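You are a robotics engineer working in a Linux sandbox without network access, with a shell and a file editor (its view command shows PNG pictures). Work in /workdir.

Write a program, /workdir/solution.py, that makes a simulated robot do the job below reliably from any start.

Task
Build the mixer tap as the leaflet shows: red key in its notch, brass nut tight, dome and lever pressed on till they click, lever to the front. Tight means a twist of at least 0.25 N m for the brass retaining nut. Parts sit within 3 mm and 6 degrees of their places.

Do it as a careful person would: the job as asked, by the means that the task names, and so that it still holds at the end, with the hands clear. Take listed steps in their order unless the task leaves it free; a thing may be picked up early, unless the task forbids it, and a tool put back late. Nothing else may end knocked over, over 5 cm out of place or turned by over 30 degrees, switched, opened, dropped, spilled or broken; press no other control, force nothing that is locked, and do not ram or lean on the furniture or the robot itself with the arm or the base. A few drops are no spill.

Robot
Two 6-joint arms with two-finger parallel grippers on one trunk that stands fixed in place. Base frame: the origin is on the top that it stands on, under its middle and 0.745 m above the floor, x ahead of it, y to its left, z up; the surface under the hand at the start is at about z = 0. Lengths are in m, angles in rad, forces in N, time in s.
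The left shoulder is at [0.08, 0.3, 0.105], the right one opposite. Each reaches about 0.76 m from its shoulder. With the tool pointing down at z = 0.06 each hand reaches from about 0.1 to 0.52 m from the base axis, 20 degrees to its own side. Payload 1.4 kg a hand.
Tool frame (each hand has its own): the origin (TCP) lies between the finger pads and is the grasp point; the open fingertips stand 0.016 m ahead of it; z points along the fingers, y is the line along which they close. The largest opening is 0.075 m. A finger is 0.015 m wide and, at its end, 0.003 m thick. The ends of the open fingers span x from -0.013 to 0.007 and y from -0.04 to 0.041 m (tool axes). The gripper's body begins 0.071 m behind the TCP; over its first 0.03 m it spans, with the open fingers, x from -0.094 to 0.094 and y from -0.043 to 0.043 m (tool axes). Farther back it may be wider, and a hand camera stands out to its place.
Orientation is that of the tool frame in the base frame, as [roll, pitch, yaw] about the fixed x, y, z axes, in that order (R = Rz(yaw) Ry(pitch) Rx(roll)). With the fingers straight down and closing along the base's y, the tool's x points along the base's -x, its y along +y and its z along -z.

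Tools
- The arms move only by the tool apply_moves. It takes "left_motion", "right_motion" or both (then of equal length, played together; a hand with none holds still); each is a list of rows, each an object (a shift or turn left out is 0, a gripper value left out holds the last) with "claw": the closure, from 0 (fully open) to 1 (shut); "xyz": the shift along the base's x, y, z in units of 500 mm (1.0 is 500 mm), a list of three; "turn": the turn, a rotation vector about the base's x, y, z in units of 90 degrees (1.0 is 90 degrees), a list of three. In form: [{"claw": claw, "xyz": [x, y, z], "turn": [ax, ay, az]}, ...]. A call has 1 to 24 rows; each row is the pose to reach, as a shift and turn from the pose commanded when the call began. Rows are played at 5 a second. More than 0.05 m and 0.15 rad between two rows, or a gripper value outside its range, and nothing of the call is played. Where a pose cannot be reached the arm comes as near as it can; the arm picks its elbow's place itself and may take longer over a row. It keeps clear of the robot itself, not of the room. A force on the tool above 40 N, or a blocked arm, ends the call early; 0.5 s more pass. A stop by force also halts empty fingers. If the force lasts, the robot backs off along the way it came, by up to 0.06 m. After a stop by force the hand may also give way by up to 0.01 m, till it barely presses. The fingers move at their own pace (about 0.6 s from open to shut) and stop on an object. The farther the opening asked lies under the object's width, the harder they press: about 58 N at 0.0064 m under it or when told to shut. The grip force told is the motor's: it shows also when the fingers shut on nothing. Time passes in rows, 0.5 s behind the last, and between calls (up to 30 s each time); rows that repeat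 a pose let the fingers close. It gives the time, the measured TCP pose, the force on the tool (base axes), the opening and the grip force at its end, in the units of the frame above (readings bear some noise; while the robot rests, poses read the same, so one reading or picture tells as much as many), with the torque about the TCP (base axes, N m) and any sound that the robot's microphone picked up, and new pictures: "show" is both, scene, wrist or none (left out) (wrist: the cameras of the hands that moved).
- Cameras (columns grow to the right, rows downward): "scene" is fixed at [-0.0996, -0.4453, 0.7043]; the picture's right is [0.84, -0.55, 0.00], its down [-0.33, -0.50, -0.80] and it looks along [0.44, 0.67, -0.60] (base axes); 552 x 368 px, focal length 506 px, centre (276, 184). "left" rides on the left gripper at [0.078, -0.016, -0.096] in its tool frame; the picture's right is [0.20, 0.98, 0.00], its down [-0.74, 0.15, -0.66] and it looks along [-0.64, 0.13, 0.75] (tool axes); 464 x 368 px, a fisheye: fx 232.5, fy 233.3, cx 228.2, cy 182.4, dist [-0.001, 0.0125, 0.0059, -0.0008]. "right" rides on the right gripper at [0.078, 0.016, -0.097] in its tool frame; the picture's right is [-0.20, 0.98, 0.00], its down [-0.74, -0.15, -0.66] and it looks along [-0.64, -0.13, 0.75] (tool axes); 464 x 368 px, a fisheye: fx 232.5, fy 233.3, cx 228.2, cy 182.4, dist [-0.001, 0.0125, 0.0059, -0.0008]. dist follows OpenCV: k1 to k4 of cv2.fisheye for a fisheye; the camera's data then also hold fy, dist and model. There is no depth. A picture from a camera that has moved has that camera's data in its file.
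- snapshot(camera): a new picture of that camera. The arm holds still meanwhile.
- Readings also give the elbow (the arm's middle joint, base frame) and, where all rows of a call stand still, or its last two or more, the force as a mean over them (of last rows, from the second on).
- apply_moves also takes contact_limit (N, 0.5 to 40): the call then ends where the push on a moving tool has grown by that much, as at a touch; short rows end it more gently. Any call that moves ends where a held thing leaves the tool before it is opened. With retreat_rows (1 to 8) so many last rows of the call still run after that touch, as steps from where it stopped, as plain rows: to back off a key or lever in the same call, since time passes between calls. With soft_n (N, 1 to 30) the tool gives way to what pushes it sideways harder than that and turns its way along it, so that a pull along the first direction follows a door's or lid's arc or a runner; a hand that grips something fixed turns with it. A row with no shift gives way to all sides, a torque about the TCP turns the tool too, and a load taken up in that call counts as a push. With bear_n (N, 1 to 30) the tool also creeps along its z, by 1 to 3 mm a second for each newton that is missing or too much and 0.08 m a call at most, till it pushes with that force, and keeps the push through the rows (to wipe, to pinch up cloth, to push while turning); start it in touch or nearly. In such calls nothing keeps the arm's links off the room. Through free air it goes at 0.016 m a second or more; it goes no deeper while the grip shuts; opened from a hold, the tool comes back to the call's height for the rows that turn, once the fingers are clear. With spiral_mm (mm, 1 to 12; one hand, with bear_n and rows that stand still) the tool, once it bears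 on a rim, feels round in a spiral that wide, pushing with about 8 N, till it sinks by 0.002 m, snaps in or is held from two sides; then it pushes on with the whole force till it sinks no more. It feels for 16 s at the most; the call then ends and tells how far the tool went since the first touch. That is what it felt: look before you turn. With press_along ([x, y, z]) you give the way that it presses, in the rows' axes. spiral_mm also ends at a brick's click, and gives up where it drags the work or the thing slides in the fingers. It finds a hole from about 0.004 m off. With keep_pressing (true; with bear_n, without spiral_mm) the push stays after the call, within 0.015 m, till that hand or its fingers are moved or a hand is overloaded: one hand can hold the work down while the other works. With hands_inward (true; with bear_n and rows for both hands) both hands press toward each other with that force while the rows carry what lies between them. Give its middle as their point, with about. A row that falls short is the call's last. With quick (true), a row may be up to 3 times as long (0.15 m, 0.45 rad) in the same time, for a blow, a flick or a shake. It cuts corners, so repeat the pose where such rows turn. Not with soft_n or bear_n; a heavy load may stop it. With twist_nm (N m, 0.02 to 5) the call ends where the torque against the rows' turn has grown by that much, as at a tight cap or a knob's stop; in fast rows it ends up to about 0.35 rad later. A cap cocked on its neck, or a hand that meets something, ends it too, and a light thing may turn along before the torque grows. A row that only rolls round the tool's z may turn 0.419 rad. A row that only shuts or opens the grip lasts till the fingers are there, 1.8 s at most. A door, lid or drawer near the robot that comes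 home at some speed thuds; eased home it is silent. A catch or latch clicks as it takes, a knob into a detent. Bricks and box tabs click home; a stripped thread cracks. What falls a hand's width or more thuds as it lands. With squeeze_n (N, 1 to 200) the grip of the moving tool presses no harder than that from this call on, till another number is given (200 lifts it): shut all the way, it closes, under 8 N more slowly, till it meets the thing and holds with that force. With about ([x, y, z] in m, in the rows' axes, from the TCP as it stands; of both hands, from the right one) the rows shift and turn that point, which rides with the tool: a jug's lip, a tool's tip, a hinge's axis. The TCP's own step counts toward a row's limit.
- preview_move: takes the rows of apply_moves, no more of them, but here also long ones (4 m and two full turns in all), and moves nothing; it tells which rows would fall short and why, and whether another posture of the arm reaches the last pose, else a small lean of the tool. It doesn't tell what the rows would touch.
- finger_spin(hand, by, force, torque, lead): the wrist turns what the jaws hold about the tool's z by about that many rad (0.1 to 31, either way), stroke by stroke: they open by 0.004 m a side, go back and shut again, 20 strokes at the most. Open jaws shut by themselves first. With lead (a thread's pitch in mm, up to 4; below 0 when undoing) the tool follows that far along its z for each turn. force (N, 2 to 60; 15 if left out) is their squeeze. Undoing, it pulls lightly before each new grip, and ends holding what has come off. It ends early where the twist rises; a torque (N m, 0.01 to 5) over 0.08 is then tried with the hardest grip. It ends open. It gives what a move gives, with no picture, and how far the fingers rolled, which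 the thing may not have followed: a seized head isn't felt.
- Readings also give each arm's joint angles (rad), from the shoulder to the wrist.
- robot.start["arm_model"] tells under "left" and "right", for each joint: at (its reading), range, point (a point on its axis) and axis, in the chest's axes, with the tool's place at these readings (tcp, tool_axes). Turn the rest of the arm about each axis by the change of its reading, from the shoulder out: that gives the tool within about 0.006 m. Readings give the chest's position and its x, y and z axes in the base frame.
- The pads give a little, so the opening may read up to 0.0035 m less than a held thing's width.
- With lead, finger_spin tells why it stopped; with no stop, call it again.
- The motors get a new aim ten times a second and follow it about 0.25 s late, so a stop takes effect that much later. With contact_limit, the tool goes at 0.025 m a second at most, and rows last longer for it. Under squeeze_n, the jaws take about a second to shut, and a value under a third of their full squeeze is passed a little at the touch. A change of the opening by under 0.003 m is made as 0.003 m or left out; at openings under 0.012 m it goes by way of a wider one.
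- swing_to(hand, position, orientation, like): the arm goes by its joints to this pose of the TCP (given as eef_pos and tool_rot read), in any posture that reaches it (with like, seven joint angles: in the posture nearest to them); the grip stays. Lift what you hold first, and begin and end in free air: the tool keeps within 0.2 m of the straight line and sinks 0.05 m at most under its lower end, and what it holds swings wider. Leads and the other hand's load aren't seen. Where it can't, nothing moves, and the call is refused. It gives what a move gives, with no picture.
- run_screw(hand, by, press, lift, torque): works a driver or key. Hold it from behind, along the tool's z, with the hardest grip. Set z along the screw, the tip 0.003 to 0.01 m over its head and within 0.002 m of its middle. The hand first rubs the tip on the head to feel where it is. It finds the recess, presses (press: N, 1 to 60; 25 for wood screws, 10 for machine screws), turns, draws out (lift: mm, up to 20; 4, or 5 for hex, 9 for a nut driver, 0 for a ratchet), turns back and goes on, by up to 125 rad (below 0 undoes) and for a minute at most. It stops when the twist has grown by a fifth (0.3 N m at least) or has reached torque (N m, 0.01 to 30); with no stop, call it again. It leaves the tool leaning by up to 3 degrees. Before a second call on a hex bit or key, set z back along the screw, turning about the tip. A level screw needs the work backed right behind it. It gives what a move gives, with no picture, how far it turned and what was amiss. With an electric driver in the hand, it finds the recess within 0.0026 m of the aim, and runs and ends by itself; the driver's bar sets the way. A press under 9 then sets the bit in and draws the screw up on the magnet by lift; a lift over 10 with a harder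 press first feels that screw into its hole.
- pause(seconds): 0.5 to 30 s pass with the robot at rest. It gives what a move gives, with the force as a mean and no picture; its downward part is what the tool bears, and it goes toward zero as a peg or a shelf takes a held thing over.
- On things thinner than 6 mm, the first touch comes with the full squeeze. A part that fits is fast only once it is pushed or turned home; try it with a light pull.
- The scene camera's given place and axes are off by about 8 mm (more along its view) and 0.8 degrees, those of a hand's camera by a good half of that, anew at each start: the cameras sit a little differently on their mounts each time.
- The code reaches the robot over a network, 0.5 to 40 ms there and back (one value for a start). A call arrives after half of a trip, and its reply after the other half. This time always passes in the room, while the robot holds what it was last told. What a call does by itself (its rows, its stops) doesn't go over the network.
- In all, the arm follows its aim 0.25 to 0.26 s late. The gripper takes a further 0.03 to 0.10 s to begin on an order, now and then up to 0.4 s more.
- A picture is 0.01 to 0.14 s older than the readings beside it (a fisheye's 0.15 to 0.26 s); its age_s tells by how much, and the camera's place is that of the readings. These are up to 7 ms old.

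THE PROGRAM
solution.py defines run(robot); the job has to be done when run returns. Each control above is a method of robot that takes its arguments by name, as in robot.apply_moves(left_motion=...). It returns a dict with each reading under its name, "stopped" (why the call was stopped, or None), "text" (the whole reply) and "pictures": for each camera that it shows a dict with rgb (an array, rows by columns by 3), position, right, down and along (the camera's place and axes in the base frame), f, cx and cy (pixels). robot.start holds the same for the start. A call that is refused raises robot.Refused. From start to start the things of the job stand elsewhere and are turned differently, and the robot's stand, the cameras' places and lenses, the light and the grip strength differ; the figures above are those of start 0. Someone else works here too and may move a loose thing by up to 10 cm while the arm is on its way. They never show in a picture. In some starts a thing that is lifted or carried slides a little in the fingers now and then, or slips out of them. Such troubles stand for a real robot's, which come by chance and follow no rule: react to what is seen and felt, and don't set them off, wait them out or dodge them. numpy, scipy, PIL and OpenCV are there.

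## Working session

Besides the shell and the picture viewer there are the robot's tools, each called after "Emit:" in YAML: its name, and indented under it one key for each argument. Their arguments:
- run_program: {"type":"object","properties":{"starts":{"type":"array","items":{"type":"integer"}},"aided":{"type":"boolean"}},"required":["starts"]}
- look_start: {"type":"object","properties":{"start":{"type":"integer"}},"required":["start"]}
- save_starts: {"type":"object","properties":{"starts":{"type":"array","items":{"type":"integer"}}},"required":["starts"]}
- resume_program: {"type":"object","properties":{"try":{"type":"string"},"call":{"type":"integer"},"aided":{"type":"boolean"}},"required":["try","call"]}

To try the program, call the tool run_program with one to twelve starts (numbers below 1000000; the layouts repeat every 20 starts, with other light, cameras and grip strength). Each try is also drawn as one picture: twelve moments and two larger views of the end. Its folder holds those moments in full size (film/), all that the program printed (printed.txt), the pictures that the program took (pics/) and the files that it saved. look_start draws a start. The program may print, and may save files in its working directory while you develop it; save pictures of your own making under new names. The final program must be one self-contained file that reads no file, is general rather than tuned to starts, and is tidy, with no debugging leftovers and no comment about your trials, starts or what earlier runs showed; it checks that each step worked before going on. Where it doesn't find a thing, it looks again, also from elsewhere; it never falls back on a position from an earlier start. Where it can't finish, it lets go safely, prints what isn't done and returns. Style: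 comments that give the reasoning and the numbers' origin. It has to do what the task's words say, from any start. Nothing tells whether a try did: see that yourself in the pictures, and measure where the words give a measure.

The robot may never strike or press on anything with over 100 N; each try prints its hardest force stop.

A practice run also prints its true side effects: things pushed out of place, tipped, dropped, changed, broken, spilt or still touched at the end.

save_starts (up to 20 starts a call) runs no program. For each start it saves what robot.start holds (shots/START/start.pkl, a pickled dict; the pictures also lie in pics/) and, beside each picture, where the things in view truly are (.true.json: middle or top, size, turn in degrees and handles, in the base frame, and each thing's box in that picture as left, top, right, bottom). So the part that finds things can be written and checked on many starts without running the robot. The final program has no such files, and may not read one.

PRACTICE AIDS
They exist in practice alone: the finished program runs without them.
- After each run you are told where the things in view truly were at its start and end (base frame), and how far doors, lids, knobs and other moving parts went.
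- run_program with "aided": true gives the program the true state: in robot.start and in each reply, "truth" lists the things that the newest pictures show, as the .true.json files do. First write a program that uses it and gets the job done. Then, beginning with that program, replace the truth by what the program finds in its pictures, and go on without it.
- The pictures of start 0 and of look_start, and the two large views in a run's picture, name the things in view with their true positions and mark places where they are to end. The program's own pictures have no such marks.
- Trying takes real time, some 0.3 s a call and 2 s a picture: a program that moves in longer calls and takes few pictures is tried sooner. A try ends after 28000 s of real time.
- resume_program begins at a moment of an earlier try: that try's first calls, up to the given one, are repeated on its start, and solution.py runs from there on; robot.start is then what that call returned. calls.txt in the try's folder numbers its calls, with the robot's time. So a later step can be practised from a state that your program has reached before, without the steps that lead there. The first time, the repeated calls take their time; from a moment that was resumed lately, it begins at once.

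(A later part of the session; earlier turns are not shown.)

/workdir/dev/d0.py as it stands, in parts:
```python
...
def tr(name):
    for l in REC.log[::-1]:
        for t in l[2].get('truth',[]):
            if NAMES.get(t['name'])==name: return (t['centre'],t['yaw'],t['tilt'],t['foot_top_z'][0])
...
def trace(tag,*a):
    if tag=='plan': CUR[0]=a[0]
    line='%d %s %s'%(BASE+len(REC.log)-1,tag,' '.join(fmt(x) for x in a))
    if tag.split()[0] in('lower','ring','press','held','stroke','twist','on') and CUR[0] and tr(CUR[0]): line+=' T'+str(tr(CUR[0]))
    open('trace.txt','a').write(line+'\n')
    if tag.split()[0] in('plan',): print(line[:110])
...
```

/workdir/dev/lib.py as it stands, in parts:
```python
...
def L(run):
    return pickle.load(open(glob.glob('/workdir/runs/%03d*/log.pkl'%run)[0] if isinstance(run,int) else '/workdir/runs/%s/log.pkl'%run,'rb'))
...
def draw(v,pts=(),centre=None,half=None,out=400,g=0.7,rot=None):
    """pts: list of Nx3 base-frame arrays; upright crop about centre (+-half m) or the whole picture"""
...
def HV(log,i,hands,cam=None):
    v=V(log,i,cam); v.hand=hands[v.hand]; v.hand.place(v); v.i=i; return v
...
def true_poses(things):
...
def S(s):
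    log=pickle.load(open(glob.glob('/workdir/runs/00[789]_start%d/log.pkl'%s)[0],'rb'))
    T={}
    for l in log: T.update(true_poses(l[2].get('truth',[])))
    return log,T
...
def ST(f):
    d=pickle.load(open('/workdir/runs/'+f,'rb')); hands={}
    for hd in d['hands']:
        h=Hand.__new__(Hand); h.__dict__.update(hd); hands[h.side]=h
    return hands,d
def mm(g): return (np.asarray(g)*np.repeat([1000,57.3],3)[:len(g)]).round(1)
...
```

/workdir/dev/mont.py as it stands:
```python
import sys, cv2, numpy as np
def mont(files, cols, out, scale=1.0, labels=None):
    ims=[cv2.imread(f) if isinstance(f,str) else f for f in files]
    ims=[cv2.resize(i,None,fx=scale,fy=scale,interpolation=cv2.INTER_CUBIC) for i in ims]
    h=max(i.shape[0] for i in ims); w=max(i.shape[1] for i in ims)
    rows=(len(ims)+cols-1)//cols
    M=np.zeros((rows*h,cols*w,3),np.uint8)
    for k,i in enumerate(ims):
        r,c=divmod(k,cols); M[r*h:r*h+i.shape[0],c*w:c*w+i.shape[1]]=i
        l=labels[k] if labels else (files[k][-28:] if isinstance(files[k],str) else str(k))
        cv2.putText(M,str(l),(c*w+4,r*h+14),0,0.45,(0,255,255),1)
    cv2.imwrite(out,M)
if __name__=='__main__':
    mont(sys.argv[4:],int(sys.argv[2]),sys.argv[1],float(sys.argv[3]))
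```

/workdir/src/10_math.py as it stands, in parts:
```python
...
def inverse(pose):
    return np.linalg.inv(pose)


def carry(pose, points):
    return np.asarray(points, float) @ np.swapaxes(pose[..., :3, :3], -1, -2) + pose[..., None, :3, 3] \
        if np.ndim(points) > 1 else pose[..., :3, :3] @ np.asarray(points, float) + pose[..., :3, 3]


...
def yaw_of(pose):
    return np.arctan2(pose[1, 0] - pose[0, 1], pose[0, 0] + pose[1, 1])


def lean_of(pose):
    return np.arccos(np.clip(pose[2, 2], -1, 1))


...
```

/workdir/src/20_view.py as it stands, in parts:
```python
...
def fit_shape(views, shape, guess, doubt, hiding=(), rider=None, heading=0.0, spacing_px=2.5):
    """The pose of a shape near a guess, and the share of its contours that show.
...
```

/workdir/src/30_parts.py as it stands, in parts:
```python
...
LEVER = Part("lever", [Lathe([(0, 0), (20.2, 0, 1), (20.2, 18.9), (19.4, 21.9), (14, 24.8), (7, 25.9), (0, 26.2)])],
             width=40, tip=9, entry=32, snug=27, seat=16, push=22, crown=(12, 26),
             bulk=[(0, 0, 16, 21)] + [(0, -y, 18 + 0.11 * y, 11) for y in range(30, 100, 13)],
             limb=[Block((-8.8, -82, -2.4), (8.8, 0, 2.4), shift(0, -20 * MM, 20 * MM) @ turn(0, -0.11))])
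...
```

```bash
cd /workdir; cut -c1-170 runs/023_start2/trace.txt | awk '{k=$2; if((k=="lower"||k=="press")&&k==p){n++; last=$0; next} if(n>0){print "   ... "n; print last}; n=0; print; p=k}'
```

```text
32 plan spout left 0.68 [300 20] True
35 see spout [-0.1 -2 -0.1 0.9 0.9 1.1] 0.64
37 see spout [-0.1 0.1 -0.1 0.1 -0.1 0] 0.62
40 see spout [-0.2 0.3 0.1 -0.2 -0.2 -0.4] 0.54
47 held [0.7 0.3 -0.4 0.6 0.4 0.8] 0.68 0.68 T([0.427, 0.423, 0.074], 93.0, 21, -0.007)
47 STATE taken
49 held [5 0.1 -1.8 -1.3 8.7 -3.1] 0.35 0.66 T([0.283, 0.054, 0.203], 6.0, 10, 0.139)
49 see tap [1 -2.1 -1.6 -0.4 0 -0] 0.66
55 held [0.2 0.1 -0.2 -0.1 -0 0.1] 0.65 0.65 T([0.278, 0.045, 0.2], 2.0, 1, 0.153)
55 see tap [0.8 1 -0 0 -0 0.3] 0.64
61 held [-0.2 0.1 0.2 -0.1 0 0.1] 0.67 0.66 T([0.279, 0.046, 0.194], 2.0, 1, 0.147)
61 see tap [0.3 0.6 -0 -0.1 -0.1 -0] 0.68
63 lower [-0.9 -0.6 3.6 -0.1 -0.1 -0.4] [3.2 -0.6 0.4] T([0.279, 0.047, 0.192], 2.0, 1, 0.145)
   ... 25
88 lower [-1.2 0.7 -74.3 -0.3 -0.1 0] [-3.5 5.4 5.9] T([0.279, 0.047, 0.115], 3.0, 0, 0.069)
88 STATE in
89 press [-1.2 0.6 -74.3 -0.3 -0.1 0] [-6.5 6.4 5.3] 0.00 T([0.28, 0.047, 0.115], 3.0, 0, 0.069)
   ... 6
95 press [-1.6 -0.2 -74.6 -0.1 0.3 -0] [-6 5.8 14.7] 10.00 T([0.28, 0.047, 0.115], 3.0, 0, 0.069)
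99 see tap [-1 -0.7 -0.9 0.1 0.1 -0] 0.69
99 on tap spout [-0.2 0.5 -74.3 1.5 -0 -0.8] 0.54 T([0.278, 0.047, 0.113], 2.0, 2, 0.064)
99 STATE fitted
99 plan cartridge left 5.04 [0 32] True
102 see cartridge [2.7 -6.6 1.8 -1.8 -0.6 1] 0.68
108 see cartridge [0.1 -0.5 -0.4 -0.1 -0.3 1.5] 0.40
112 see cartridge [-1.1 3 0.1 -1.8 0.2 0] 0.54
119 held [0.3 0.5 -0.5 0.1 0.6 -0.1] 0.54 0.55 T([0.432, -0.065, 0.097], -98.0, 1, 0.063)
119 STATE taken
121 held [1.4 0.1 0.4 0 3.5 -0] 0.44 0.49 T([0.276, 0.125, 0.198], 2.0, 3, 0.163)
121 see tap [0.8 1.7 1 -0.1 0.2 0.6] 0.62
127 held [0 0.1 -0.1 0 0.9 -0] 0.49 0.51 T([0.274, 0.129, 0.188], 3.0, 1, 0.154)
127 see tap [-0.5 -0.5 0.2 -0 0.1 0.1] 0.56
129 held [0.3 0 0 0 0.5 -0] 0.52 0.52 T([0.275, 0.128, 0.182], 3.0, 1, 0.148)
129 see tap [-0.6 -0.8 0.2 -0 -0 -0.2] 0.55
135 lower [-0.5 -0.4 2.2 0.2 -0.1 0.1] [1.2 -0.7 0.9] T([0.274, 0.127, 0.18], 3.0, 2, 0.145)
   ... 3
138 lower [-0.7 -0.7 -6.1 -0.2 -0 -0] [0.4 2.9 -3.6] T([0.274, 0.127, 0.171], 3.0, 2, 0.137)
138 STATE in
139 press [0.3 0.5 -7.7 -0.1 0.1 0.1] [-1.3 2.4 -4.4] 0.00 T([0.274, 0.127, 0.17], 3.0, 2, 0.136)
   ... 21
160 press [-1 0.3 -40.9 -0.1 -0 -0.3] [-2.5 2.1 23.2] 17.50 T([0.275, 0.127, 0.143], 3.0, 2, 0.109)
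164 see tap [1.5 0.6 -0.8 -0.1 -0 0.2] 0.59
164 on tap cartridge [-0.1 -0.1 -34.4 -0.1 -0.3 0.7] 0.59 T([0.275, 0.127, 0.143], 3.0, 2, 0.109)
164 STATE fitted
164 plan nut right 3.08 [105 32] True
168 see nut [-1.1 0.4 1.4 0 0 0] 0.71
170 see nut [0.3 -0.4 -0.3 0 0 0] 0.55
174 see nut [-0 -0.3 -0.2 0 0 0] 0.54
178 held [-0.2 -0.2 -0.4 0 -0.5 -0] 0.68 0.69 T([0.404, -0.192, 0.061], -90.0, 1, 0.054)
178 STATE taken
180 held [-0.1 -0 -0.1 0.1 -0.5 -0] 0.70 0.70 T([0.283, 0.127, 0.196], -43.0, 1, 0.189)
180 see tap [-1.6 3.6 2.2 0.1 -0.1 -0.8] 0.46
186 held [-0 -0.1 0.2 0.1 0.2 -0] 0.67 0.67 T([0.276, 0.133, 0.183], -43.0, 1, 0.176)
186 see tap [0.8 -1.1 0.8 0 0 -0.2] 0.47
192 held [0.1 -0.1 0 0.1 0.1 -0] 0.65 0.65 T([0.276, 0.131, 0.176], -43.0, 0, 0.169)
192 see tap [0.2 -0.7 0.7 0.1 -0.1 -0.2] 0.48
193 lower [-0.7 1.1 24.4 -0.1 0 0.4] [1.6 1.8 2.1] T([0.277, 0.132, 0.174], -43.0, 0, 0.167)
   ... 8
201 lower [0.7 1.3 6.3 0.6 0.2 -0.2] [3.5 7.4 3.9] T([0.278, 0.131, 0.156], -43.0, 0, 0.149)
202 ring [0.7 -0.9 5.5 -0.1 -0.1 -0.1] [0.4 -0.1 0.9] T([0.277, 0.129, 0.156], -43.0, 0, 0.149)
204 ring [0.7 -2.4 0.2 -0.7 -0.1 0] [-1 -0.5 -0.9] T([0.275, 0.129, 0.15], -43.0, 1, 0.143)
205 lower [-0.3 0.1 -2.6 -0.2 0.1 0.1] [3.3 5.4 2.3] T([0.275, 0.129, 0.147], -43.0, 0, 0.14)
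205 STATE in
206 press [-0.4 0.1 -2.9 -0.1 0.1 0.1] [1.4 2.3 1.5] 0.00 T([0.275, 0.129, 0.147], -43.0, 0, 0.14)
   ... 5
211 press [0.3 0.1 -3.3 -0.1 0 0.1] [-1.6 -2.5 6.4] 7.50 T([0.275, 0.129, 0.147], -43.0, 0, 0.14)
215 see tap [-0.6 1 -1.1 -0.1 -0.3 -0.2] 0.48
215 on tap nut [0.5 -0.8 -3.2 1 -0.2 0] 0.61 T([0.275, 0.129, 0.147], -43.0, 0, 0.14)
215 strokes left [20 127.5]
220 see tap [-0.1 -3.9 -2.8 0.2 0.2 0.6] 0.50
222 see tap [-0.1 -0.1 0.5 0.1 -0 -0.1] 0.52
228 stroke 127.60 [-7.2 1.9 -0.2] [-0.09 -0.74 0.12] T([0.275, 0.129, 0.147], -171.0, 0, 0.14)
233 stroke 255.06 [-2.6 0.7 0.3] [-0.07 -0.16 0.09] T([0.275, 0.129, 0.146], 61.0, 0, 0.139)
238 stroke 382.26 [-1.3 0.3 0.9] [-0.14 -0.36 0.08] T([0.276, 0.129, 0.146], -66.0, 0, 0.139)
243 stroke 509.46 [-2.8 0.8 -0.1] [-0.06 -0.17 0.06] T([0.276, 0.129, 0.145], 167.0, 0, 0.138)
248 stroke 636.96 [-5.2 2.2 0.1] [-0.15 -0.4 0.09] T([0.276, 0.129, 0.145], 40.0, 0, 0.138)
254 stroke 764.34 [-2.2 0.4 0.3] [-0.07 -0.09 0.07] T([0.276, 0.129, 0.144], -88.0, 0, 0.137)
258 stroke 891.43 [-5.3 2 -0.5] [-0.04 -0.37 0.14] T([0.276, 0.129, 0.143], 145.0, 0, 0.137)
263 stroke 1018.37 [0.9 -0.8 1.1] [-0.03 0.03 0.03] T([0.276, 0.129, 0.143], 17.0, 0, 0.136)
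268 stroke 1145.79 [0.2 -0.5 0] [-0.06 -0.12 0.06] T([0.276, 0.129, 0.142], -109.0, 0, 0.136)
273 stroke 1272.85 [-2.2 2.9 0] [-0.11 -0.01 0.04] T([0.276, 0.129, 0.142], 124.0, 0, 0.135)
278 stroke 1399.83 [-3.3 1.2 -0.1] [-0.11 -0.15 0.07] T([0.276, 0.129, 0.141], -4.0, 0, 0.135)
283 stroke 1446.90 [1.1 1.5 -1.8] [-0.18 0.08 -0.25] T([0.276, 0.129, 0.141], -49.0, 0, 0.134)
304 twist [0 0.17 0.34 0.36 0.34 0.38 0.51 0.51 0.55] 7.30 T([0.276, 0.129, 0.141], -50.0, 0, 0.134)
309 see tap [3.4 0.1 -1.4 -0.3 0.2 -0.7] 0.54
309 on tap nut [-0 0.7 -12.5 0.1 0.1 -0] 0.33 T([0.276, 0.129, 0.141], -50.0, 0, 0.134)
309 STATE fitted
309 plan dome right 2.84 [112.5 28] True
314 see dome [-0.1 0.6 0.6 0 0 0] 0.45
318 see dome [-0 0 0 0 0 0] 0.47
320 see dome [-0.1 -0.5 0.3 0 0 0] 0.47
323 held [0 -0.2 -0.8 0 -0.8 -0] 0.48 0.50 T([0.304, -0.192, 0.07], -90.0, 0, 0.056)
323 STATE taken
325 held [0.1 -0.1 0.2 -0 0.3 0] 0.55 0.55 T([0.282, 0.123, 0.198], -51.0, 0, 0.184)
325 see tap [-4.6 3.7 4.3 0.4 -0.3 0.4] 0.50
331 held [0.1 -0.1 -0.1 0 0.3 -0] 0.57 0.58 T([0.276, 0.131, 0.184], -51.0, 1, 0.169)
331 see tap [0.7 -1.3 -0 0 -0 0.1] 0.51
337 held [0.1 -0 -0.1 0.1 0.1 -0.1] 0.57 0.57 T([0.275, 0.13, 0.177], -51.0, 0, 0.163)
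337 see tap [0.9 -0 -0.8 0.4 -0.1 0.3] 0.51
343 lower [0.2 -1 20.1 0.1 0.1 0] [-1.4 -3.5 -2.1] T([0.275, 0.128, 0.177], -50.0, 1, 0.162)
   ... 9
352 lower [-0.4 0 -9.3 -0.3 -0.1 -0] [-1.6 -4.6 -2.4] T([0.276, 0.129, 0.148], -50.0, 0, 0.133)
352 STATE in
353 press [0.5 -0.2 -11.9 -0.3 -0.1 -0] [-0.5 -0.6 -0.3] 0.00 T([0.276, 0.129, 0.145], -50.0, 0, 0.131)
   ... 7
360 press [0.3 -0.4 -12.7 0 -0.1 0] [-1.2 0.2 19.9] 15.00 T([0.276, 0.129, 0.144], -50.0, 1, 0.13)
361 !!  snap 
361 press [0.2 -1.2 -13.9 -0.7 -0.3 0] [-3.7 -6.9 18.7] 17.50 T([0.276, 0.129, 0.144], -50.0, 0, 0.129)
365 see tap [-0.4 1.1 0.7 -0.4 0.3 0] 0.55
365 on tap dome [0.2 -0 -12.5 -0.2 0 -52.5] 0.41 T([0.276, 0.129, 0.144], -50.0, 0, 0.129)
365 STATE fitted
377 see tap [0.7 -2.6 -1.9 -0.1 -0 -0.1] 0.70
377 on tap spout [0.6 0.5 -72.8 1.1 0.2 -15.4] 0.64 T([0.276, 0.129, 0.144], -50.0, 0, 0.129)
386 see tap [0.2 0.5 -0.1 -0 -0.1 0.1] 0.72
386 on tap spout [0.7 0.5 -73.1 1.2 0.1 -19.2] 0.68 T([0.276, 0.129, 0.144], -50.0, 0, 0.129)
386 plan lever right 4.28 [90 36] True
391 see lever [-0.3 -0.8 -9 0 0 0.1] 0.43
394 see lever [2.8 -0.4 1.5 0 0 0.7] 0.33
400 see lever [1.6 -0.3 3.7 0 0 -0] 0.39
403 held [-1.8 -0.2 -1 -0.7 -1.4 -0.9] 0.47 0.50 T([0.285, -0.11, 0.056], -89.0, 4, 0.036)
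403 STATE taken
404 !!   ["can't take that pose from this posture; short by 0.019 m and 0.07 rad)"]
406 held [-0.5 -0.1 1 -0 0 0.2] 0.45 0.45 T([0.225, 0.014, 0.355], 2.0, 21, 0.319)
406 see tap [0 0 0 0 0 0] 0.00
406 setback the tap is not where it was
409 !!   [' 15: the arm would meet the other arm; short by 0.023 m and 0.052 rad)']
419 STATE taken
421 held [-0 -0.4 -0.7 0.3 -0.5 0.6] 0.47 0.47 T([0.274, 0.085, 0.219], 1.0, 0, 0.203)
421 see tap [-1.3 1.2 1.5 -0.2 -0.6 0.1] 0.48
427 held [0.2 -0.2 -0 0 0.1 0.2] 0.52 0.51 T([0.277, 0.083, 0.21], 2.0, 1, 0.193)
427 see tap [-0.1 0.8 -0.1 -0.1 -0.1 0] 0.48
432 held [0.3 -0.1 -0.1 -0 0 0.1] 0.51 0.50 T([0.278, 0.084, 0.2], 1.0, 2, 0.183)
432 see tap [-1.7 0.3 -0.1 0.1 -0 -0] 0.49
434 lower [0 -1.1 36.3 0 -0.1 0.1] [5.8 8.6 4.4] T([0.275, 0.084, 0.198], 2.0, 2, 0.181)
   ... 4
438 lower [-0.4 1.8 30.1 0.6 -0.3 0.1] [0.6 0.9 0.2] T([0.276, 0.085, 0.192], 2.0, 1, 0.176)
439 ring [1.2 3 27 0.5 -0.4 0.3] [0.5 1 -2.7] T([0.277, 0.088, 0.189], 2.0, 1, 0.172)
439 STATE in
440 press [0.3 -0.1 26.8 0.3 -0.3 -0] [-0.8 -1.8 -2.3] 0.00 T([0.277, 0.088, 0.189], 2.0, 1, 0.172)
   ... 9
449 press [-1 -0.1 15.2 -0.2 0.3 -0.1] [-2.9 -4.7 13.1] 15.00 T([0.277, 0.088, 0.178], 1.0, 1, 0.162)
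450 !!  snap 
450 press [-0.7 -0.6 14.4 -0.2 0.5 -0.3] [-2.9 -3.9 19.1] 17.50 T([0.277, 0.088, 0.177], 1.0, 0, 0.162)
454 see tap [-0.7 1.1 -1.9 -0.1 -0 0.3] 0.51
454 on tap lever [0.9 -0.2 17.9 0.4 0.3 -0.7] 0.42 T([0.277, 0.088, 0.177], 1.0, 0, 0.162)
454 STATE fitted
462 see tap [2.8 -0.8 1 -0.3 0.2 -0.1] 0.59
462 on tap spout [0.1 0.6 -74.3 2.2 -0.1 -3.6] 0.54 T([0.277, 0.088, 0.177], 1.0, 0, 0.162)
470 see tap [-0.3 0.1 0.6 -0.1 0 0.2] 0.59
470 on tap spout [0.2 0.6 -74.9 1.6 0.3 -0.6] 0.46 T([0.277, 0.088, 0.177], 1.0, 0, 0.162)
```

View /workdir/runs/023_start2/film.png

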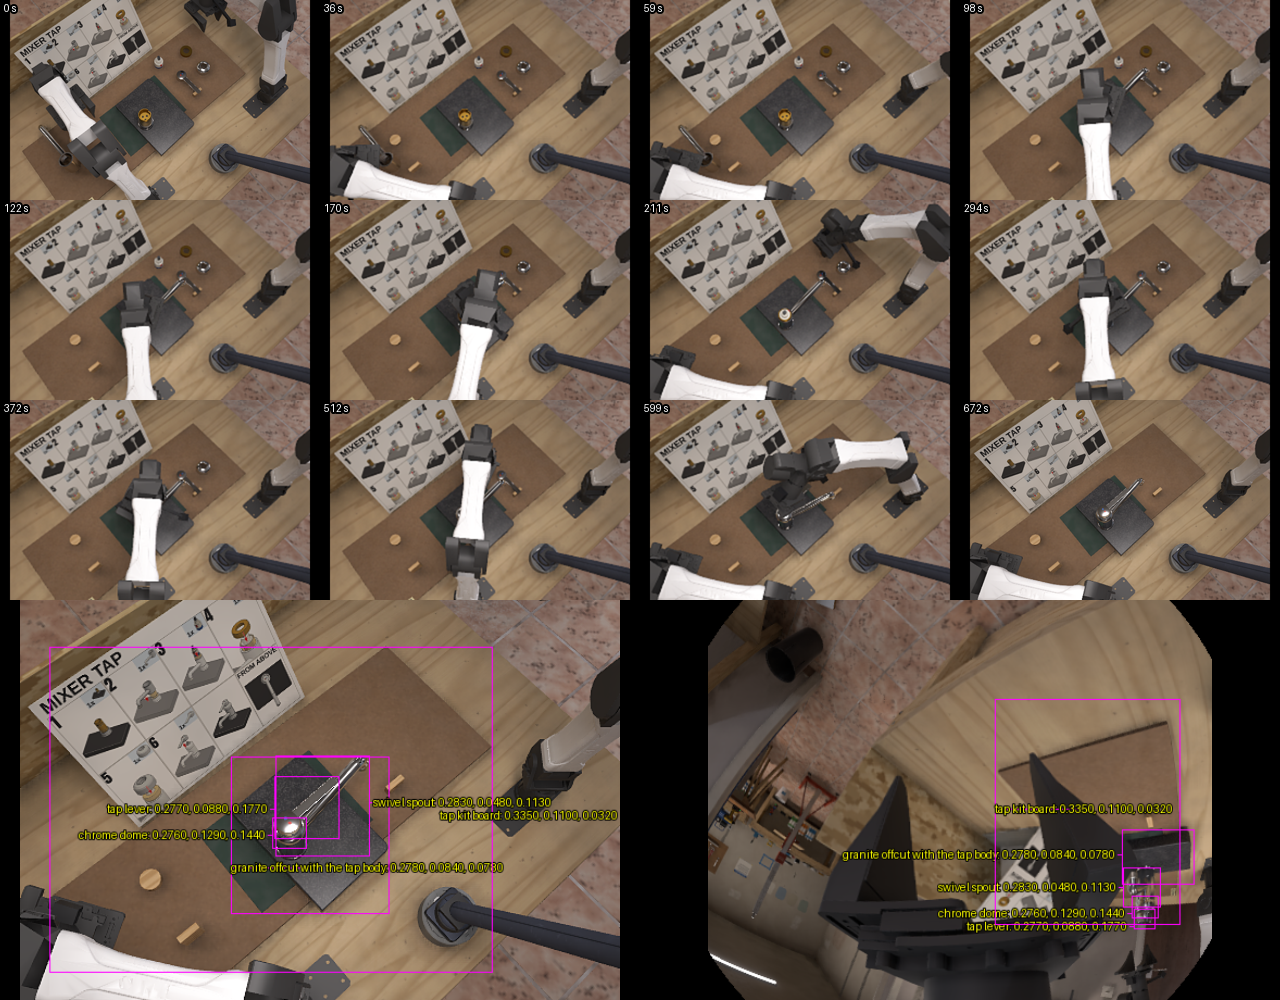

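```bash
cd /workdir; cat > tr.sh <<'E'
#!/bin/bash
# tr.sh RUN_startS [from] [to] : compact trace
awk -v a=${2:-0} -v b=${3:-99999} '$1>=a && $1<=b' runs/$1/trace.txt | cut -c1-150 | awk '{k=$2; if((k=="lower"||k=="press"||k=="stroke")&&k==p){n++; last=$0; next} if(n>0){print last}; n=0; if(k!="STATE")print; p=k}'
E
chmod +x tr.sh; ./tr.sh 023_start0 44 146; echo ...; ./tr.sh 023_start0 391 600
```

```text
47 held [-0.7 0.1 0.9 0.3 -2.4 0.4] 0.41 0.44 T([0.36, 0.46, 0.087], -90.0, 3, 0.038)
49 held [-0.7 0.1 -0.1 0.5 -1.2 0.9] 0.49 0.49 T([0.309, 0.24, 0.222], -66.0, 2, 0.172)
49 see tap [-0.2 -1.5 -1 0.3 -0 -0.4] 0.51
55 held [0.1 0.1 0.3 -0.3 0.2 -1.3] 0.52 0.52 T([0.307, 0.231, 0.202], -66.0, 0, 0.155)
55 see tap [-1 0.2 -0.5 0.1 -0.2 -0.1] 0.51
60 held [0 0 0.1 -0 0 0] 0.52 0.51 T([0.304, 0.234, 0.192], -68.0, 1, 0.145)
60 see tap [0.2 0.9 0.3 0 0 0.3] 0.56
66 lower [-0 2.1 3.3 0.2 -0.1 0.2] [3.5 -0.2 -0.2] T([0.307, 0.234, 0.191], -67.0, 1, 0.144)
69 lower [0.4 0.8 1.3 0.9 -0.4 0.1] [-2.9 0.1 -3.4] T([0.306, 0.234, 0.188], -67.0, 2, 0.139)
70 ring [-0 0.9 1.5 1.1 -0.6 0.1] [-0.3 -1.2 -0.2] T([0.305, 0.234, 0.188], -67.0, 2, 0.138)
72 ring [0.4 0.5 1.5 1.3 -0.8 0.1] [-0.8 -0.9 0.3] T([0.305, 0.234, 0.188], -67.0, 2, 0.138)
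74 ring [0.3 0.6 1.5 1.5 -0.6 0.1] [-0.4 -0.6 1] T([0.305, 0.234, 0.187], -67.0, 2, 0.137)
76 ring [-0.4 1 1.5 1.5 -0.7 0.2] [0.9 0.2 2.6] T([0.305, 0.234, 0.187], -67.0, 2, 0.138)
78 ring [-0.4 1.1 1.5 1.9 -0.8 0.1] [0.3 -0.7 4.8] T([0.305, 0.234, 0.187], -67.0, 3, 0.136)
79 ring [-0.3 1.2 1.6 1.9 -0.7 0.2] [-0.5 -0.9 3.3] T([0.305, 0.234, 0.187], -67.0, 3, 0.136)
79 setback the spout hangs on an edge, 79 mm over its seat
98 held [0.3 0 -0 0 0 -0] 0.52 0.52 T([0.306, 0.235, 0.212], -67.0, 1, 0.165)
98 see tap [0.1 -0.5 -0.6 0.2 0 -0.1] 0.52
102 held [-0.1 0 0.1 -0 -0 -0] 0.52 0.53 T([0.306, 0.235, 0.2], -67.0, 1, 0.153)
102 see tap [-0.4 -0.8 -0.2 -0 0.2 -0.1] 0.51
105 held [-0.1 0 0.1 -0 -0.1 -0] 0.51 0.51 T([0.306, 0.233, 0.194], -67.0, 0, 0.148)
105 see tap [-0.2 0 0 -0 -0 0.1] 0.54
107 lower [0.1 -1.4 0.5 -0.3 0.2 -0.1] [1.5 -0.4 -2] T([0.305, 0.234, 0.189], -67.0, 0, 0.143)
134 lower [-0.4 -0.4 -74.3 0.3 -0.1 -0.1] [0.1 -0.7 4.9] T([0.305, 0.234, 0.114], -67.0, 0, 0.068)
135 press [-0.3 -0.4 -74.4 0.1 -0.1 -0.1] [-4.8 0.9 1.1] 0.00 T([0.305, 0.234, 0.114], -67.0, 0, 0.068)
142 press [-0.4 -0.7 -75.7 -0.2 0 0] [-6.5 2.2 16.4] 12.50 T([0.306, 0.234, 0.115], -67.0, 0, 0.069)
146 see tap [0.8 0.6 -0.1 0.1 -0 0.1] 0.61
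146 on tap spout [-0.4 0.8 -74.1 1.2 -0.3 0.8] 0.52 T([0.304, 0.234, 0.114], -67.0, 1, 0.066)
146 plan cartridge left 2.14 [90 28] True
...
391 see tap [1.2 0 0 -0.1 0.2 -0.1] 0.53
391 on tap dome [-0.5 0.2 -11.9 0.3 -0.3 22.5] 0.41 T([0.38, 0.266, 0.144], -46.0, 0, 0.129)
391 plan lever left 1.89 [75 24] True
394 see lever [1.6 0.4 -1 0 0 0.5] 0.44
396 see lever [-0 0 0.2 0 0 -0.2] 0.43
400 see lever [0.9 -1.3 -0.1 0 0 -0.3] 0.35
402 !! stopped in row 3 (left hand): the held thing left the tool; the commanded pose is now the   
402 setback stopped in row 3 (left hand): the held thing left the tool; the commanded pose is now the measured one
433 plan lever left 1.94 [75 24] True
436 see lever [1.1 -0.1 -0.2 0 0 0.7] 0.42
439 see lever [2.7 0.4 -0 0 0 0.5] 0.37
445 see lever [-0.5 1.2 -0.1 0 0 -0.1] 0.35
448 held [2.2 0.4 1.3 0.3 -1.5 0.4] 0.48 0.49 T([0.341, 0.006, 0.068], -89.0, 1, 0.051)
450 held [0.1 -0.4 2.1 -0.2 -1.2 -0.1] 0.50 0.48 T([0.339, 0.243, 0.231], -67.0, 0, 0.215)
450 see tap [0.7 0.3 -1.6 -0 0.1 -0.4] 0.47
456 held [-0.3 -0.2 0.3 0 -0.2 0.1] 0.53 0.53 T([0.338, 0.252, 0.211], -67.0, 2, 0.193)
456 see tap [-0.8 -0.7 -0 -0.2 0.1 -0.2] 0.51
461 held [-0.1 -0.1 0.1 0.1 -0 0.1] 0.53 0.53 T([0.338, 0.251, 0.205], -67.0, 2, 0.187)
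461 see tap [0.3 -0.5 0.1 -0 0.1 0.1] 0.49
462 lower [-0.4 -0.7 36.6 0.1 -0.1 0.2] [3.6 1.3 1] T([0.337, 0.251, 0.204], -67.0, 2, 0.186)
465 lower [0.2 -0.5 26.5 -0.3 0.2 0.2] [5.6 -1 2.9] T([0.338, 0.25, 0.194], -67.0, 3, 0.176)
466 press [-0.3 -0.1 26.5 -0.1 0.1 -0.2] [1.5 -0.4 0.5] 0.00 T([0.338, 0.25, 0.194], -68.0, 3, 0.176)
481 press [-0.8 -1.1 15.1 -0.1 0.1 0.1] [-3.8 -0.9 23] 22.50 T([0.336, 0.247, 0.173], -66.0, 23, 0.133)
485 see tap [0 1.6 -0.5 -0 -0.1 0.1] 0.55
485 on tap lever [0.5 -0.1 11.6 -0.1 0.2 4.4] 0.23 T([0.341, 0.248, 0.16], -62.0, 38, 0.109)
485 setback the lever does not show on the tap
514 setback no hand can bring the lever to the tap
542 plan lever left 2.98 [82.5 24] True
545 see lever [-1.7 -1.6 -1.7 0 0 1.2] 0.34
547 see lever [1.5 -3.1 -0.8 0 0 -4.7] 0.33
551 see lever [-0.4 0 -2.1 0 0 0.1] 0.28
559 held [1.4 -0 6.3 -0.1 -10.9 -0.3] 0.29 0.38 T([0.341, 0.244, 0.19], -68.0, 33, 0.142)
560 !!   ['t 4 at its end (1 is at the shoulder); short by 0.009 m and 0.035 rad)']
561 held [-1.2 -0.2 0.9 -0.2 -12.2 -0.8] 0.37 0.41 T([0.351, 0.248, 0.218], -67.0, 27, 0.175)
561 see tap [-0 0.5 -1 -0.2 -0.2 -0.2] 0.47
561 setback the left arm cannot reach along that way
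577 !!   ['t 4 at its end (1 is at the shoulder); short by 0.007 m and 0.087 rad)']
578 held [0.9 -0.1 0.6 -0 -0.3 0.1] 0.39 0.38 T([0.352, 0.248, 0.218], -67.0, 28, 0.175)
578 see tap [-0.1 -0.4 -0.3 0.1 0 -0.1] 0.52
578 setback the left arm cannot reach along that way
594 !!   ['t 4 at its end (1 is at the shoulder); short by 0.009 m and 0.087 rad)']
595 held [0.1 -0.1 0.1 0 -0.3 0.2] 0.41 0.41 T([0.352, 0.248, 0.218], -67.0, 28, 0.174)
595 see tap [-0.3 -0.2 -0.6 0.1 -0.1 -0.2] 0.49
595 setback the left arm cannot reach along that way
```

```bash
cd /workdir; cat > /tmp/a.py <<'E'
exec(open('/workdir/dev/lib.py').read())
log=L('023_start2')
for i in range(362,473):
    for t in log[i][2].get('truth',[]):
        if t['name']=='swivel spout' and log[i][2].get('pictures'): print(i,t['centre'],t['yaw'],t['tilt'],end='; ')
print()
print(log[404][2]['text'][-400:]); print(log[409][2]['text'][-300:])
for s in range(20):
    lg,T=S(s); b=inverse(T['board'])
    print(s,' | '.join('%s %s y%.0f t%.0f'%(n[:3],mm((b@T[n])[:3,3]).round().astype(int),np.degrees(yaw_of(b@T[n])),np.degrees(lean_of(T[n]))) for n in ('tap','spout','cartridge','nut','dome','lever')))
E
python3 /tmp/a.py
```

```text
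365 [0.279, 0.047, 0.113] 2.0 2; 377 [0.258, 0.05, 0.113] -13.0 1; 386 [0.253, 0.051, 0.113] -16.0 1; 391 [0.253, 0.051, 0.113] -16.0 1; 394 [0.253, 0.051, 0.113] -16.0 1; 400 [0.253, 0.051, 0.113] -16.0 1; 403 [0.253, 0.051, 0.113] -16.0 1; 406 [0.253, 0.051, 0.113] -16.0 1; 407 [0.253, 0.051, 0.113] -16.0 1; 410 [0.253, 0.051, 0.113] -16.0 1; 412 [0.253, 0.051, 0.113] -16.0 1; 414 [0.253, 0.051, 0.113] -16.0 1; 416 [0.253, 0.051, 0.113] -16.0 1; 419 [0.253, 0.051, 0.113] -16.0 1; 421 [0.253, 0.051, 0.113] -16.0 1; 427 [0.253, 0.051, 0.113] -16.0 1; 432 [0.253, 0.051, 0.113] -16.0 1; 454 [0.253, 0.051, 0.113] -16.0 1; 462 [0.273, 0.048, 0.113] -2.0 1; 470 [0.283, 0.048, 0.113] 5.0 1; 
, 0.257, 0.0, 0.326, 1.461, 1.178, -0.496]
right_elbow: [0.1038, -0.2251, 0.3599]
right hand out of reach, approached as far as the arm can: row 18 (row 18: the arm can't take that pose from this posture; short by 0.019 m and 0.07 rad)
right joints allow a turn about the tool's z of: [0.0, -1.571]
chest position: [0.0001, 0.0, 0.1052]
chest axes: [[1.0, 0.0, 0.0], [0.0, 1.0, 0.0], [0.0, 0.0, 1.0]]
th: 0.0398
right_grip_force: 55.0
right_joint angles: [1.0, 0.105, 0.0, 0.92, 1.244, 1.187, -0.497]
right_elbow: [0.0859, -0.26, 0.3679]
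left joints allow a turn about the tool's z of: [0.0, -1.571]
chest position: [0.0001, 0.0, 0.1052]
chest axes: [[1.0, 0.0, 0.0], [0.0, 1.0, 0.0], [0.0, 0.0, 1.0]]
0 tap [ -6  57 135] y-67 t0 | spo [ 60 250   0] y-90 t0 | car [ -62 -152    1] y-64 t0 | nut [  70 -300    0] y-90 t0 | dom [ -30 -300    0] y-90 t0 | lev [   0 -210    0] y-90 t0
1 tap [-71 -46 135] y145 t0 | spo [-12 334   7] y51 t16 | car [  70 -209    0] y-90 t0 | nut [  71 -299    0] y-90 t0 | dom [ -21 -322    0] y166 t0 | lev [   0 -210    0] y-90 t0
2 tap [-60  19 135] y2 t0 | spo [-11 305   8] y94 t19 | car [  98 -177    0] y-99 t0 | nut [  70 -300    0] y-90 t0 | dom [ -30 -300    0] y-90 t0 | lev [   0 -210    0] y-90 t0
3 tap [-26   0 135] y-123 t0 | spo [ 86 288   8] y-142 t19 | car [ 126 -194    0] y-102 t0 | nut [  79 -291    0] y-143 t0 | dom [ -48 -321    0] y-113 t0 | lev [   0 -210    0] y-90 t0
4 tap [-79 -13 135] y128 t0 | spo [100 228   7] y-174 t16 | car [  71 -210    0] y-90 t0 | nut [  89 -286    0] y-154 t0 | dom [ -28 -300    0] y-90 t0 | lev [   1 -211    0] y-90 t0
5 tap [-60  26 135] y-2 t0 | spo [-19 288   9] y79 t18 | car [  64 -171    0] y-119 t0 | nut [  70 -300    0] y-90 t0 | dom [ -36 -282    0] y-25 t0 | lev [   0 -210    0] y-90 t0
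6 tap [  3  41 135] y-44 t0 | spo [-27 222   7] y-168 t16 | car [  63 -186    0] y103 t0 | nut [  79 -281    0] y-23 t0 | dom [ -28 -300    0] y-90 t0 | lev [   1 -211    0] y-90 t0
7 tap [  5 -32 135] y6 t0 | spo [-67 322   7] y92 t16 | car [  70 -210    0] y-90 t0 | nut [  78 -279    0] y34 t0 | dom [ -30 -300    0] y-90 t0 | lev [   0 -210    0] y-90 t0
8 tap [  5  -3 135] y-15 t0 | spo [ 51 323   7] y12 t16 | car [  70 -210    0] y-90 t0 | nut [  70 -300    0] y-90 t0 | dom [ -30 -300    0] y-90 t0 | lev [   0 -210    0] y-90 t0
9 tap [-102  -40  135] y106 t0 | spo [ 57 202   7] y-170 t16 | car [ 106 -194    0] y70 t0 | nut [  76 -279    0] y135 t0 | dom [ -30 -300    0] y-90 t0 | lev [  -8 -220    0] y-80 t0
10 tap [-44 -16 135] y166 t0 | spo [-78 333   6] y60 t12 | car [ -47 -120    2] y6 t0 | nut [  85 -280    0] y-18 t0 | dom [ -29 -300    0] y-90 t0 | lev [ -20 -180    0] y88 t0
11 tap [ 25   0 135] y-90 t0 | spo [-50 339   7] y27 t16 | car [ 114 -119    0] y54 t0 | nut [  67 -301    0] y-90 t0 | dom [ -33 -300    0] y-90 t0 | lev [  -2 -210    0] y-90 t0
12 tap [-63  82 135] y54 t0 | spo [ 94 284   8] y-147 t19 | car [ 116 -146    0] y169 t0 | nut [  85 -312    0] y-172 t0 | dom [ -30 -300    0] y-90 t0 | lev [  10 -169    0] y-84 t0
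13 tap [ 18 -52 135] y-166 t0 | spo [ 36 318   7] y-81 t16 | car [ 113 -160    0] y-169 t0 | nut [  70 -300    0] y-90 t0 | dom [ -24 -279    0] y-112 t0 | lev [   0 -210    0] y-90 t0
14 tap [-71  50 135] y87 t0 | spo [-16 254   7] y142 t16 | car [ 119 -164    0] y171 t0 | nut [  71 -300    0] y-90 t0 | dom [ -29 -300    0] y-90 t0 | lev [   0 -210    0] y-90 t0
15 tap [ 10 -66 135] y-167 t0 | spo [  9 298   6] y-22 t15 | car [  56 -180    0] y-100 t0 | nut [  63 -320    0] y-12 t0 | dom [ -30 -300    0] y-90 t0 | lev [   0 -210    0] y-90 t0
16 tap [ 25   0 135] y-90 t0 | spo [-11 326   7] y-8 t16 | car [ 117 -106    0] y178 t0 | nut [  80 -278    0] y-23 t0 | dom [ -31 -300    0] y-90 t0 | lev [   0 -210    0] y-90 t0
17 tap [-13   7 135] y92 t0 | spo [-13 308   8] y84 t19 | car [  71 -210    0] y-90 t0 | nut [  72 -300    0] y-90 t0 | dom [ -28 -300    0] y-90 t0 | lev [   1 -210    0] y-90 t0
18 tap [-67  -8 135] y15 t0 | spo [ -3 339   8] y-62 t18 | car [  70 -210    0] y-90 t0 | nut [  70 -300    0] y-90 t0 | dom [ -30 -300    0] y-90 t0 | lev [   0 -210    0] y-90 t0
19 tap [-36  -4 135] y23 t0 | spo [128 282   7] y-115 t16 | car [  95 -212    0] y-98 t0 | nut [  87 -311    0] y-148 t0 | dom [ -30 -300    0] y-90 t0 | lev [   0 -210    0] y-90 t0
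```

```bash
cd /workdir
cat >> dev/lib.py <<'E'
def R(run):
    """log, hands and the latest state of a run"""
    log=L(run); fs=sorted(glob.glob('/workdir/runs/%s/state*.pkl'%run),key=lambda f:int(f.split('state')[-1][:-4]))
    return log,ST(fs[0].split('runs/')[1])[0]
def TT(log,i):
    T={}
    for l in log[:i+1]: T.update(true_poses(l[2].get('truth',[])))
    return T
E
cat dev/dims.py; cat dev/mont.py | head -14; cat > /tmp/a.py <<'E'
exec(open('/workdir/dev/lib.py').read())
ims=[]
for run,idx in (('023_start0',(436,439,448,461)),('023_start2',(391,432,454,462))):
    log,hands=R(run)
    for i in idx:
        v=HV(log,i,hands); T=TT(log,i)
        p,s=fit_shape([v],LEVER.shape,T['lever'],[.003,.003,.003,.03,.03,.03])
        ims.append(draw(v,[],carry(p,(0,-0.03,0.015)),0.07,400))
print([t for t in log[0][2]['truth'] if 'lever' in t['name']])
cv2.imwrite('viz/a.png',np.vstack([np.hstack(ims[:4]),np.hstack(ims[4:])]))
E
python3 /tmp/a.py
```

```text
exec(open('/workdir/dev/lib.py').read())
from scipy.spatial import cKDTree
def fit_dims(build,d0,sig,groups,blurs=(3,2,1.5,1,0.8),pv=(0.0007,0.002),verbose=True):
    """groups: list of (views, pose, doubt6, rider). each view has own small error pv. returns dims, poses per view"""
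    keys=[k for k in d0 if sig.get(k,sig['*'])>0]; S=np.array([sig.get(k,sig['*']) for k in keys])
    items=[(g,v) for g,G in enumerate(groups) for v in G[0]]
    nd=len(keys); ng=len(groups); x=np.zeros(nd+6*ng+6*len(items)); PV=np.repeat(pv,3)
    def dims(x): return dict(d0,**{k:d0[k]+s*a for k,s,a in zip(keys,S,x)})
    def pose(x,n):
        g,v=items[n]; G=groups[g]
        T=G[1]@twist(x[nd+6*g:nd+6*g+6]*np.array(G[2],float))
        if len(G)>3 and G[3]: T=v.tool@T
        return T@twist(x[nd+6*ng+6*n:][:6]*PV)
    def allc(shape,e,sp):
        o=[]
        for s in shape:
            p,d=s.contours(carry(inverse(s.pose),e),sp); o.append((carry(s.pose,p),d@s.pose[:3,:3].T))
        return np.vstack([a for a,b in o]),np.vstack([b for a,b in o])
    for blur in blurs:
        sh=build(dims(x)); pert=[]
        for k in range(nd):
            y=x.copy(); y[k]+=0.02/S[k]; pert.append(build(dims(y)))
        A=[];b=[];sup=[]
        for n,(g,v) in enumerate(items):
            T=pose(x,n); e=carry(inverse(T),v.eye); sp=2*length(e)/v.focal[0]
            p,d=seen_contours(sh,e,sp); u=v.project(carry(T,p)); k=v.shows(u); p,d,u=p[k],d[k],u[k]
            if len(p)<5: continue
            t=unit(v.project(carry(T,p+d*1e-4))-u); N=np.c_[t[:,1],-t[:,0]]
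            o,s=edge_peaks(v,u,N,np.ceil(3*blur)); s=s*np.exp(-.5*(o/blur)**2); j=s.argmax(1); r=np.arange(len(j)); w=np.sqrt(s[r,j]); sup.append(s[r,j].mean())
            J=np.zeros((len(p),len(x)))
            def foot(shape):
                q,dq=allc(shape,e,sp/3); i=cKDTree(np.c_[q,np.abs(dq)*.002]).query(np.c_[p,np.abs(d)*.002])[1]; q,dq=q[i],dq[i]
                return v.project(carry(T,q+dq*((p-q)*dq).sum(1)[:,None]))
            u0=foot(sh)
            for k in range(nd): J[:,k]=np.clip(((foot(pert[k])-u0)*N).sum(1)/0.02,-4,4)*S[k]
            for k in list(range(nd+6*g,nd+6*g+6))+list(range(nd+6*ng+6*n,nd+6*ng+6*n+6)):
                y=x.copy(); y[k]+=1e-3; J[:,k]=((v.project(carry(pose(y,n),p))-u)*N).sum(1)/1e-3
            A.append(J*w[:,None]); b.append(o[r,j]*w)
        A=np.vstack(A); b=np.concatenate(b); H=A.T@A+np.eye(len(x))
        x=x+np.linalg.solve(H,A.T@b-x)
    sd=np.sqrt(np.diag(np.linalg.inv(H)))[:nd]*S; D=dims(x)
    if verbose: print(' '.join('%s=%.2f(%.2f)'%(k,D[k],s) for k,s in zip(keys,sd)),'support',np.round(sup,2))
    return D,[pose(x,n) for n in range(len(items))],[v for g,v in items]
def load0():
    hands={}
    for k,d in pickle.load(open('dev/hands0.pkl','rb')).items(): hands[k]=Hand.__new__(Hand); hands[k].__dict__.update(d)
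    log=L(4); W={}
    for i,p in pickle.load(open('dev/poses4.pkl','rb')).items():
        v=W[i]=HV(log,i,hands); v.pose=p; v.tool=p@inverse(v.hand.mount)
    return hands,W
import sys, cv2, numpy as np
def mont(files, cols, out, scale=1.0, labels=None):
    ims=[cv2.imread(f) if isinstance(f,str) else f for f in files]
    ims=[cv2.resize(i,None,fx=scale,fy=scale,interpolation=cv2.INTER_CUBIC) for i in ims]
    h=max(i.shape[0] for i in ims); w=max(i.shape[1] for i in ims)
    rows=(len(ims)+cols-1)//cols
    M=np.zeros((rows*h,cols*w,3),np.uint8)
    for k,i in enumerate(ims):
        r,c=divmod(k,cols); M[r*h:r*h+i.shape[0],c*w:c*w+i.shape[1]]=i
        l=labels[k] if labels else (files[k][-28:] if isinstance(files[k],str) else str(k))
        cv2.putText(M,str(l),(c*w+4,r*h+14),0,0.45,(0,255,255),1)
    cv2.imwrite(out,M)
if __name__=='__main__':
    mont(sys.argv[4:],int(sys.argv[2]),sys.argv[1],float(sys.argv[3]))
[{'name': 'tap lever', 'centre': [0.294, -0.1, 0.025], 'size': [0.041, 0.122, 0.031], 'yaw': -90.0, 'tilt': 0, 'foot_top_z': [0.009, 0.04]}]
```

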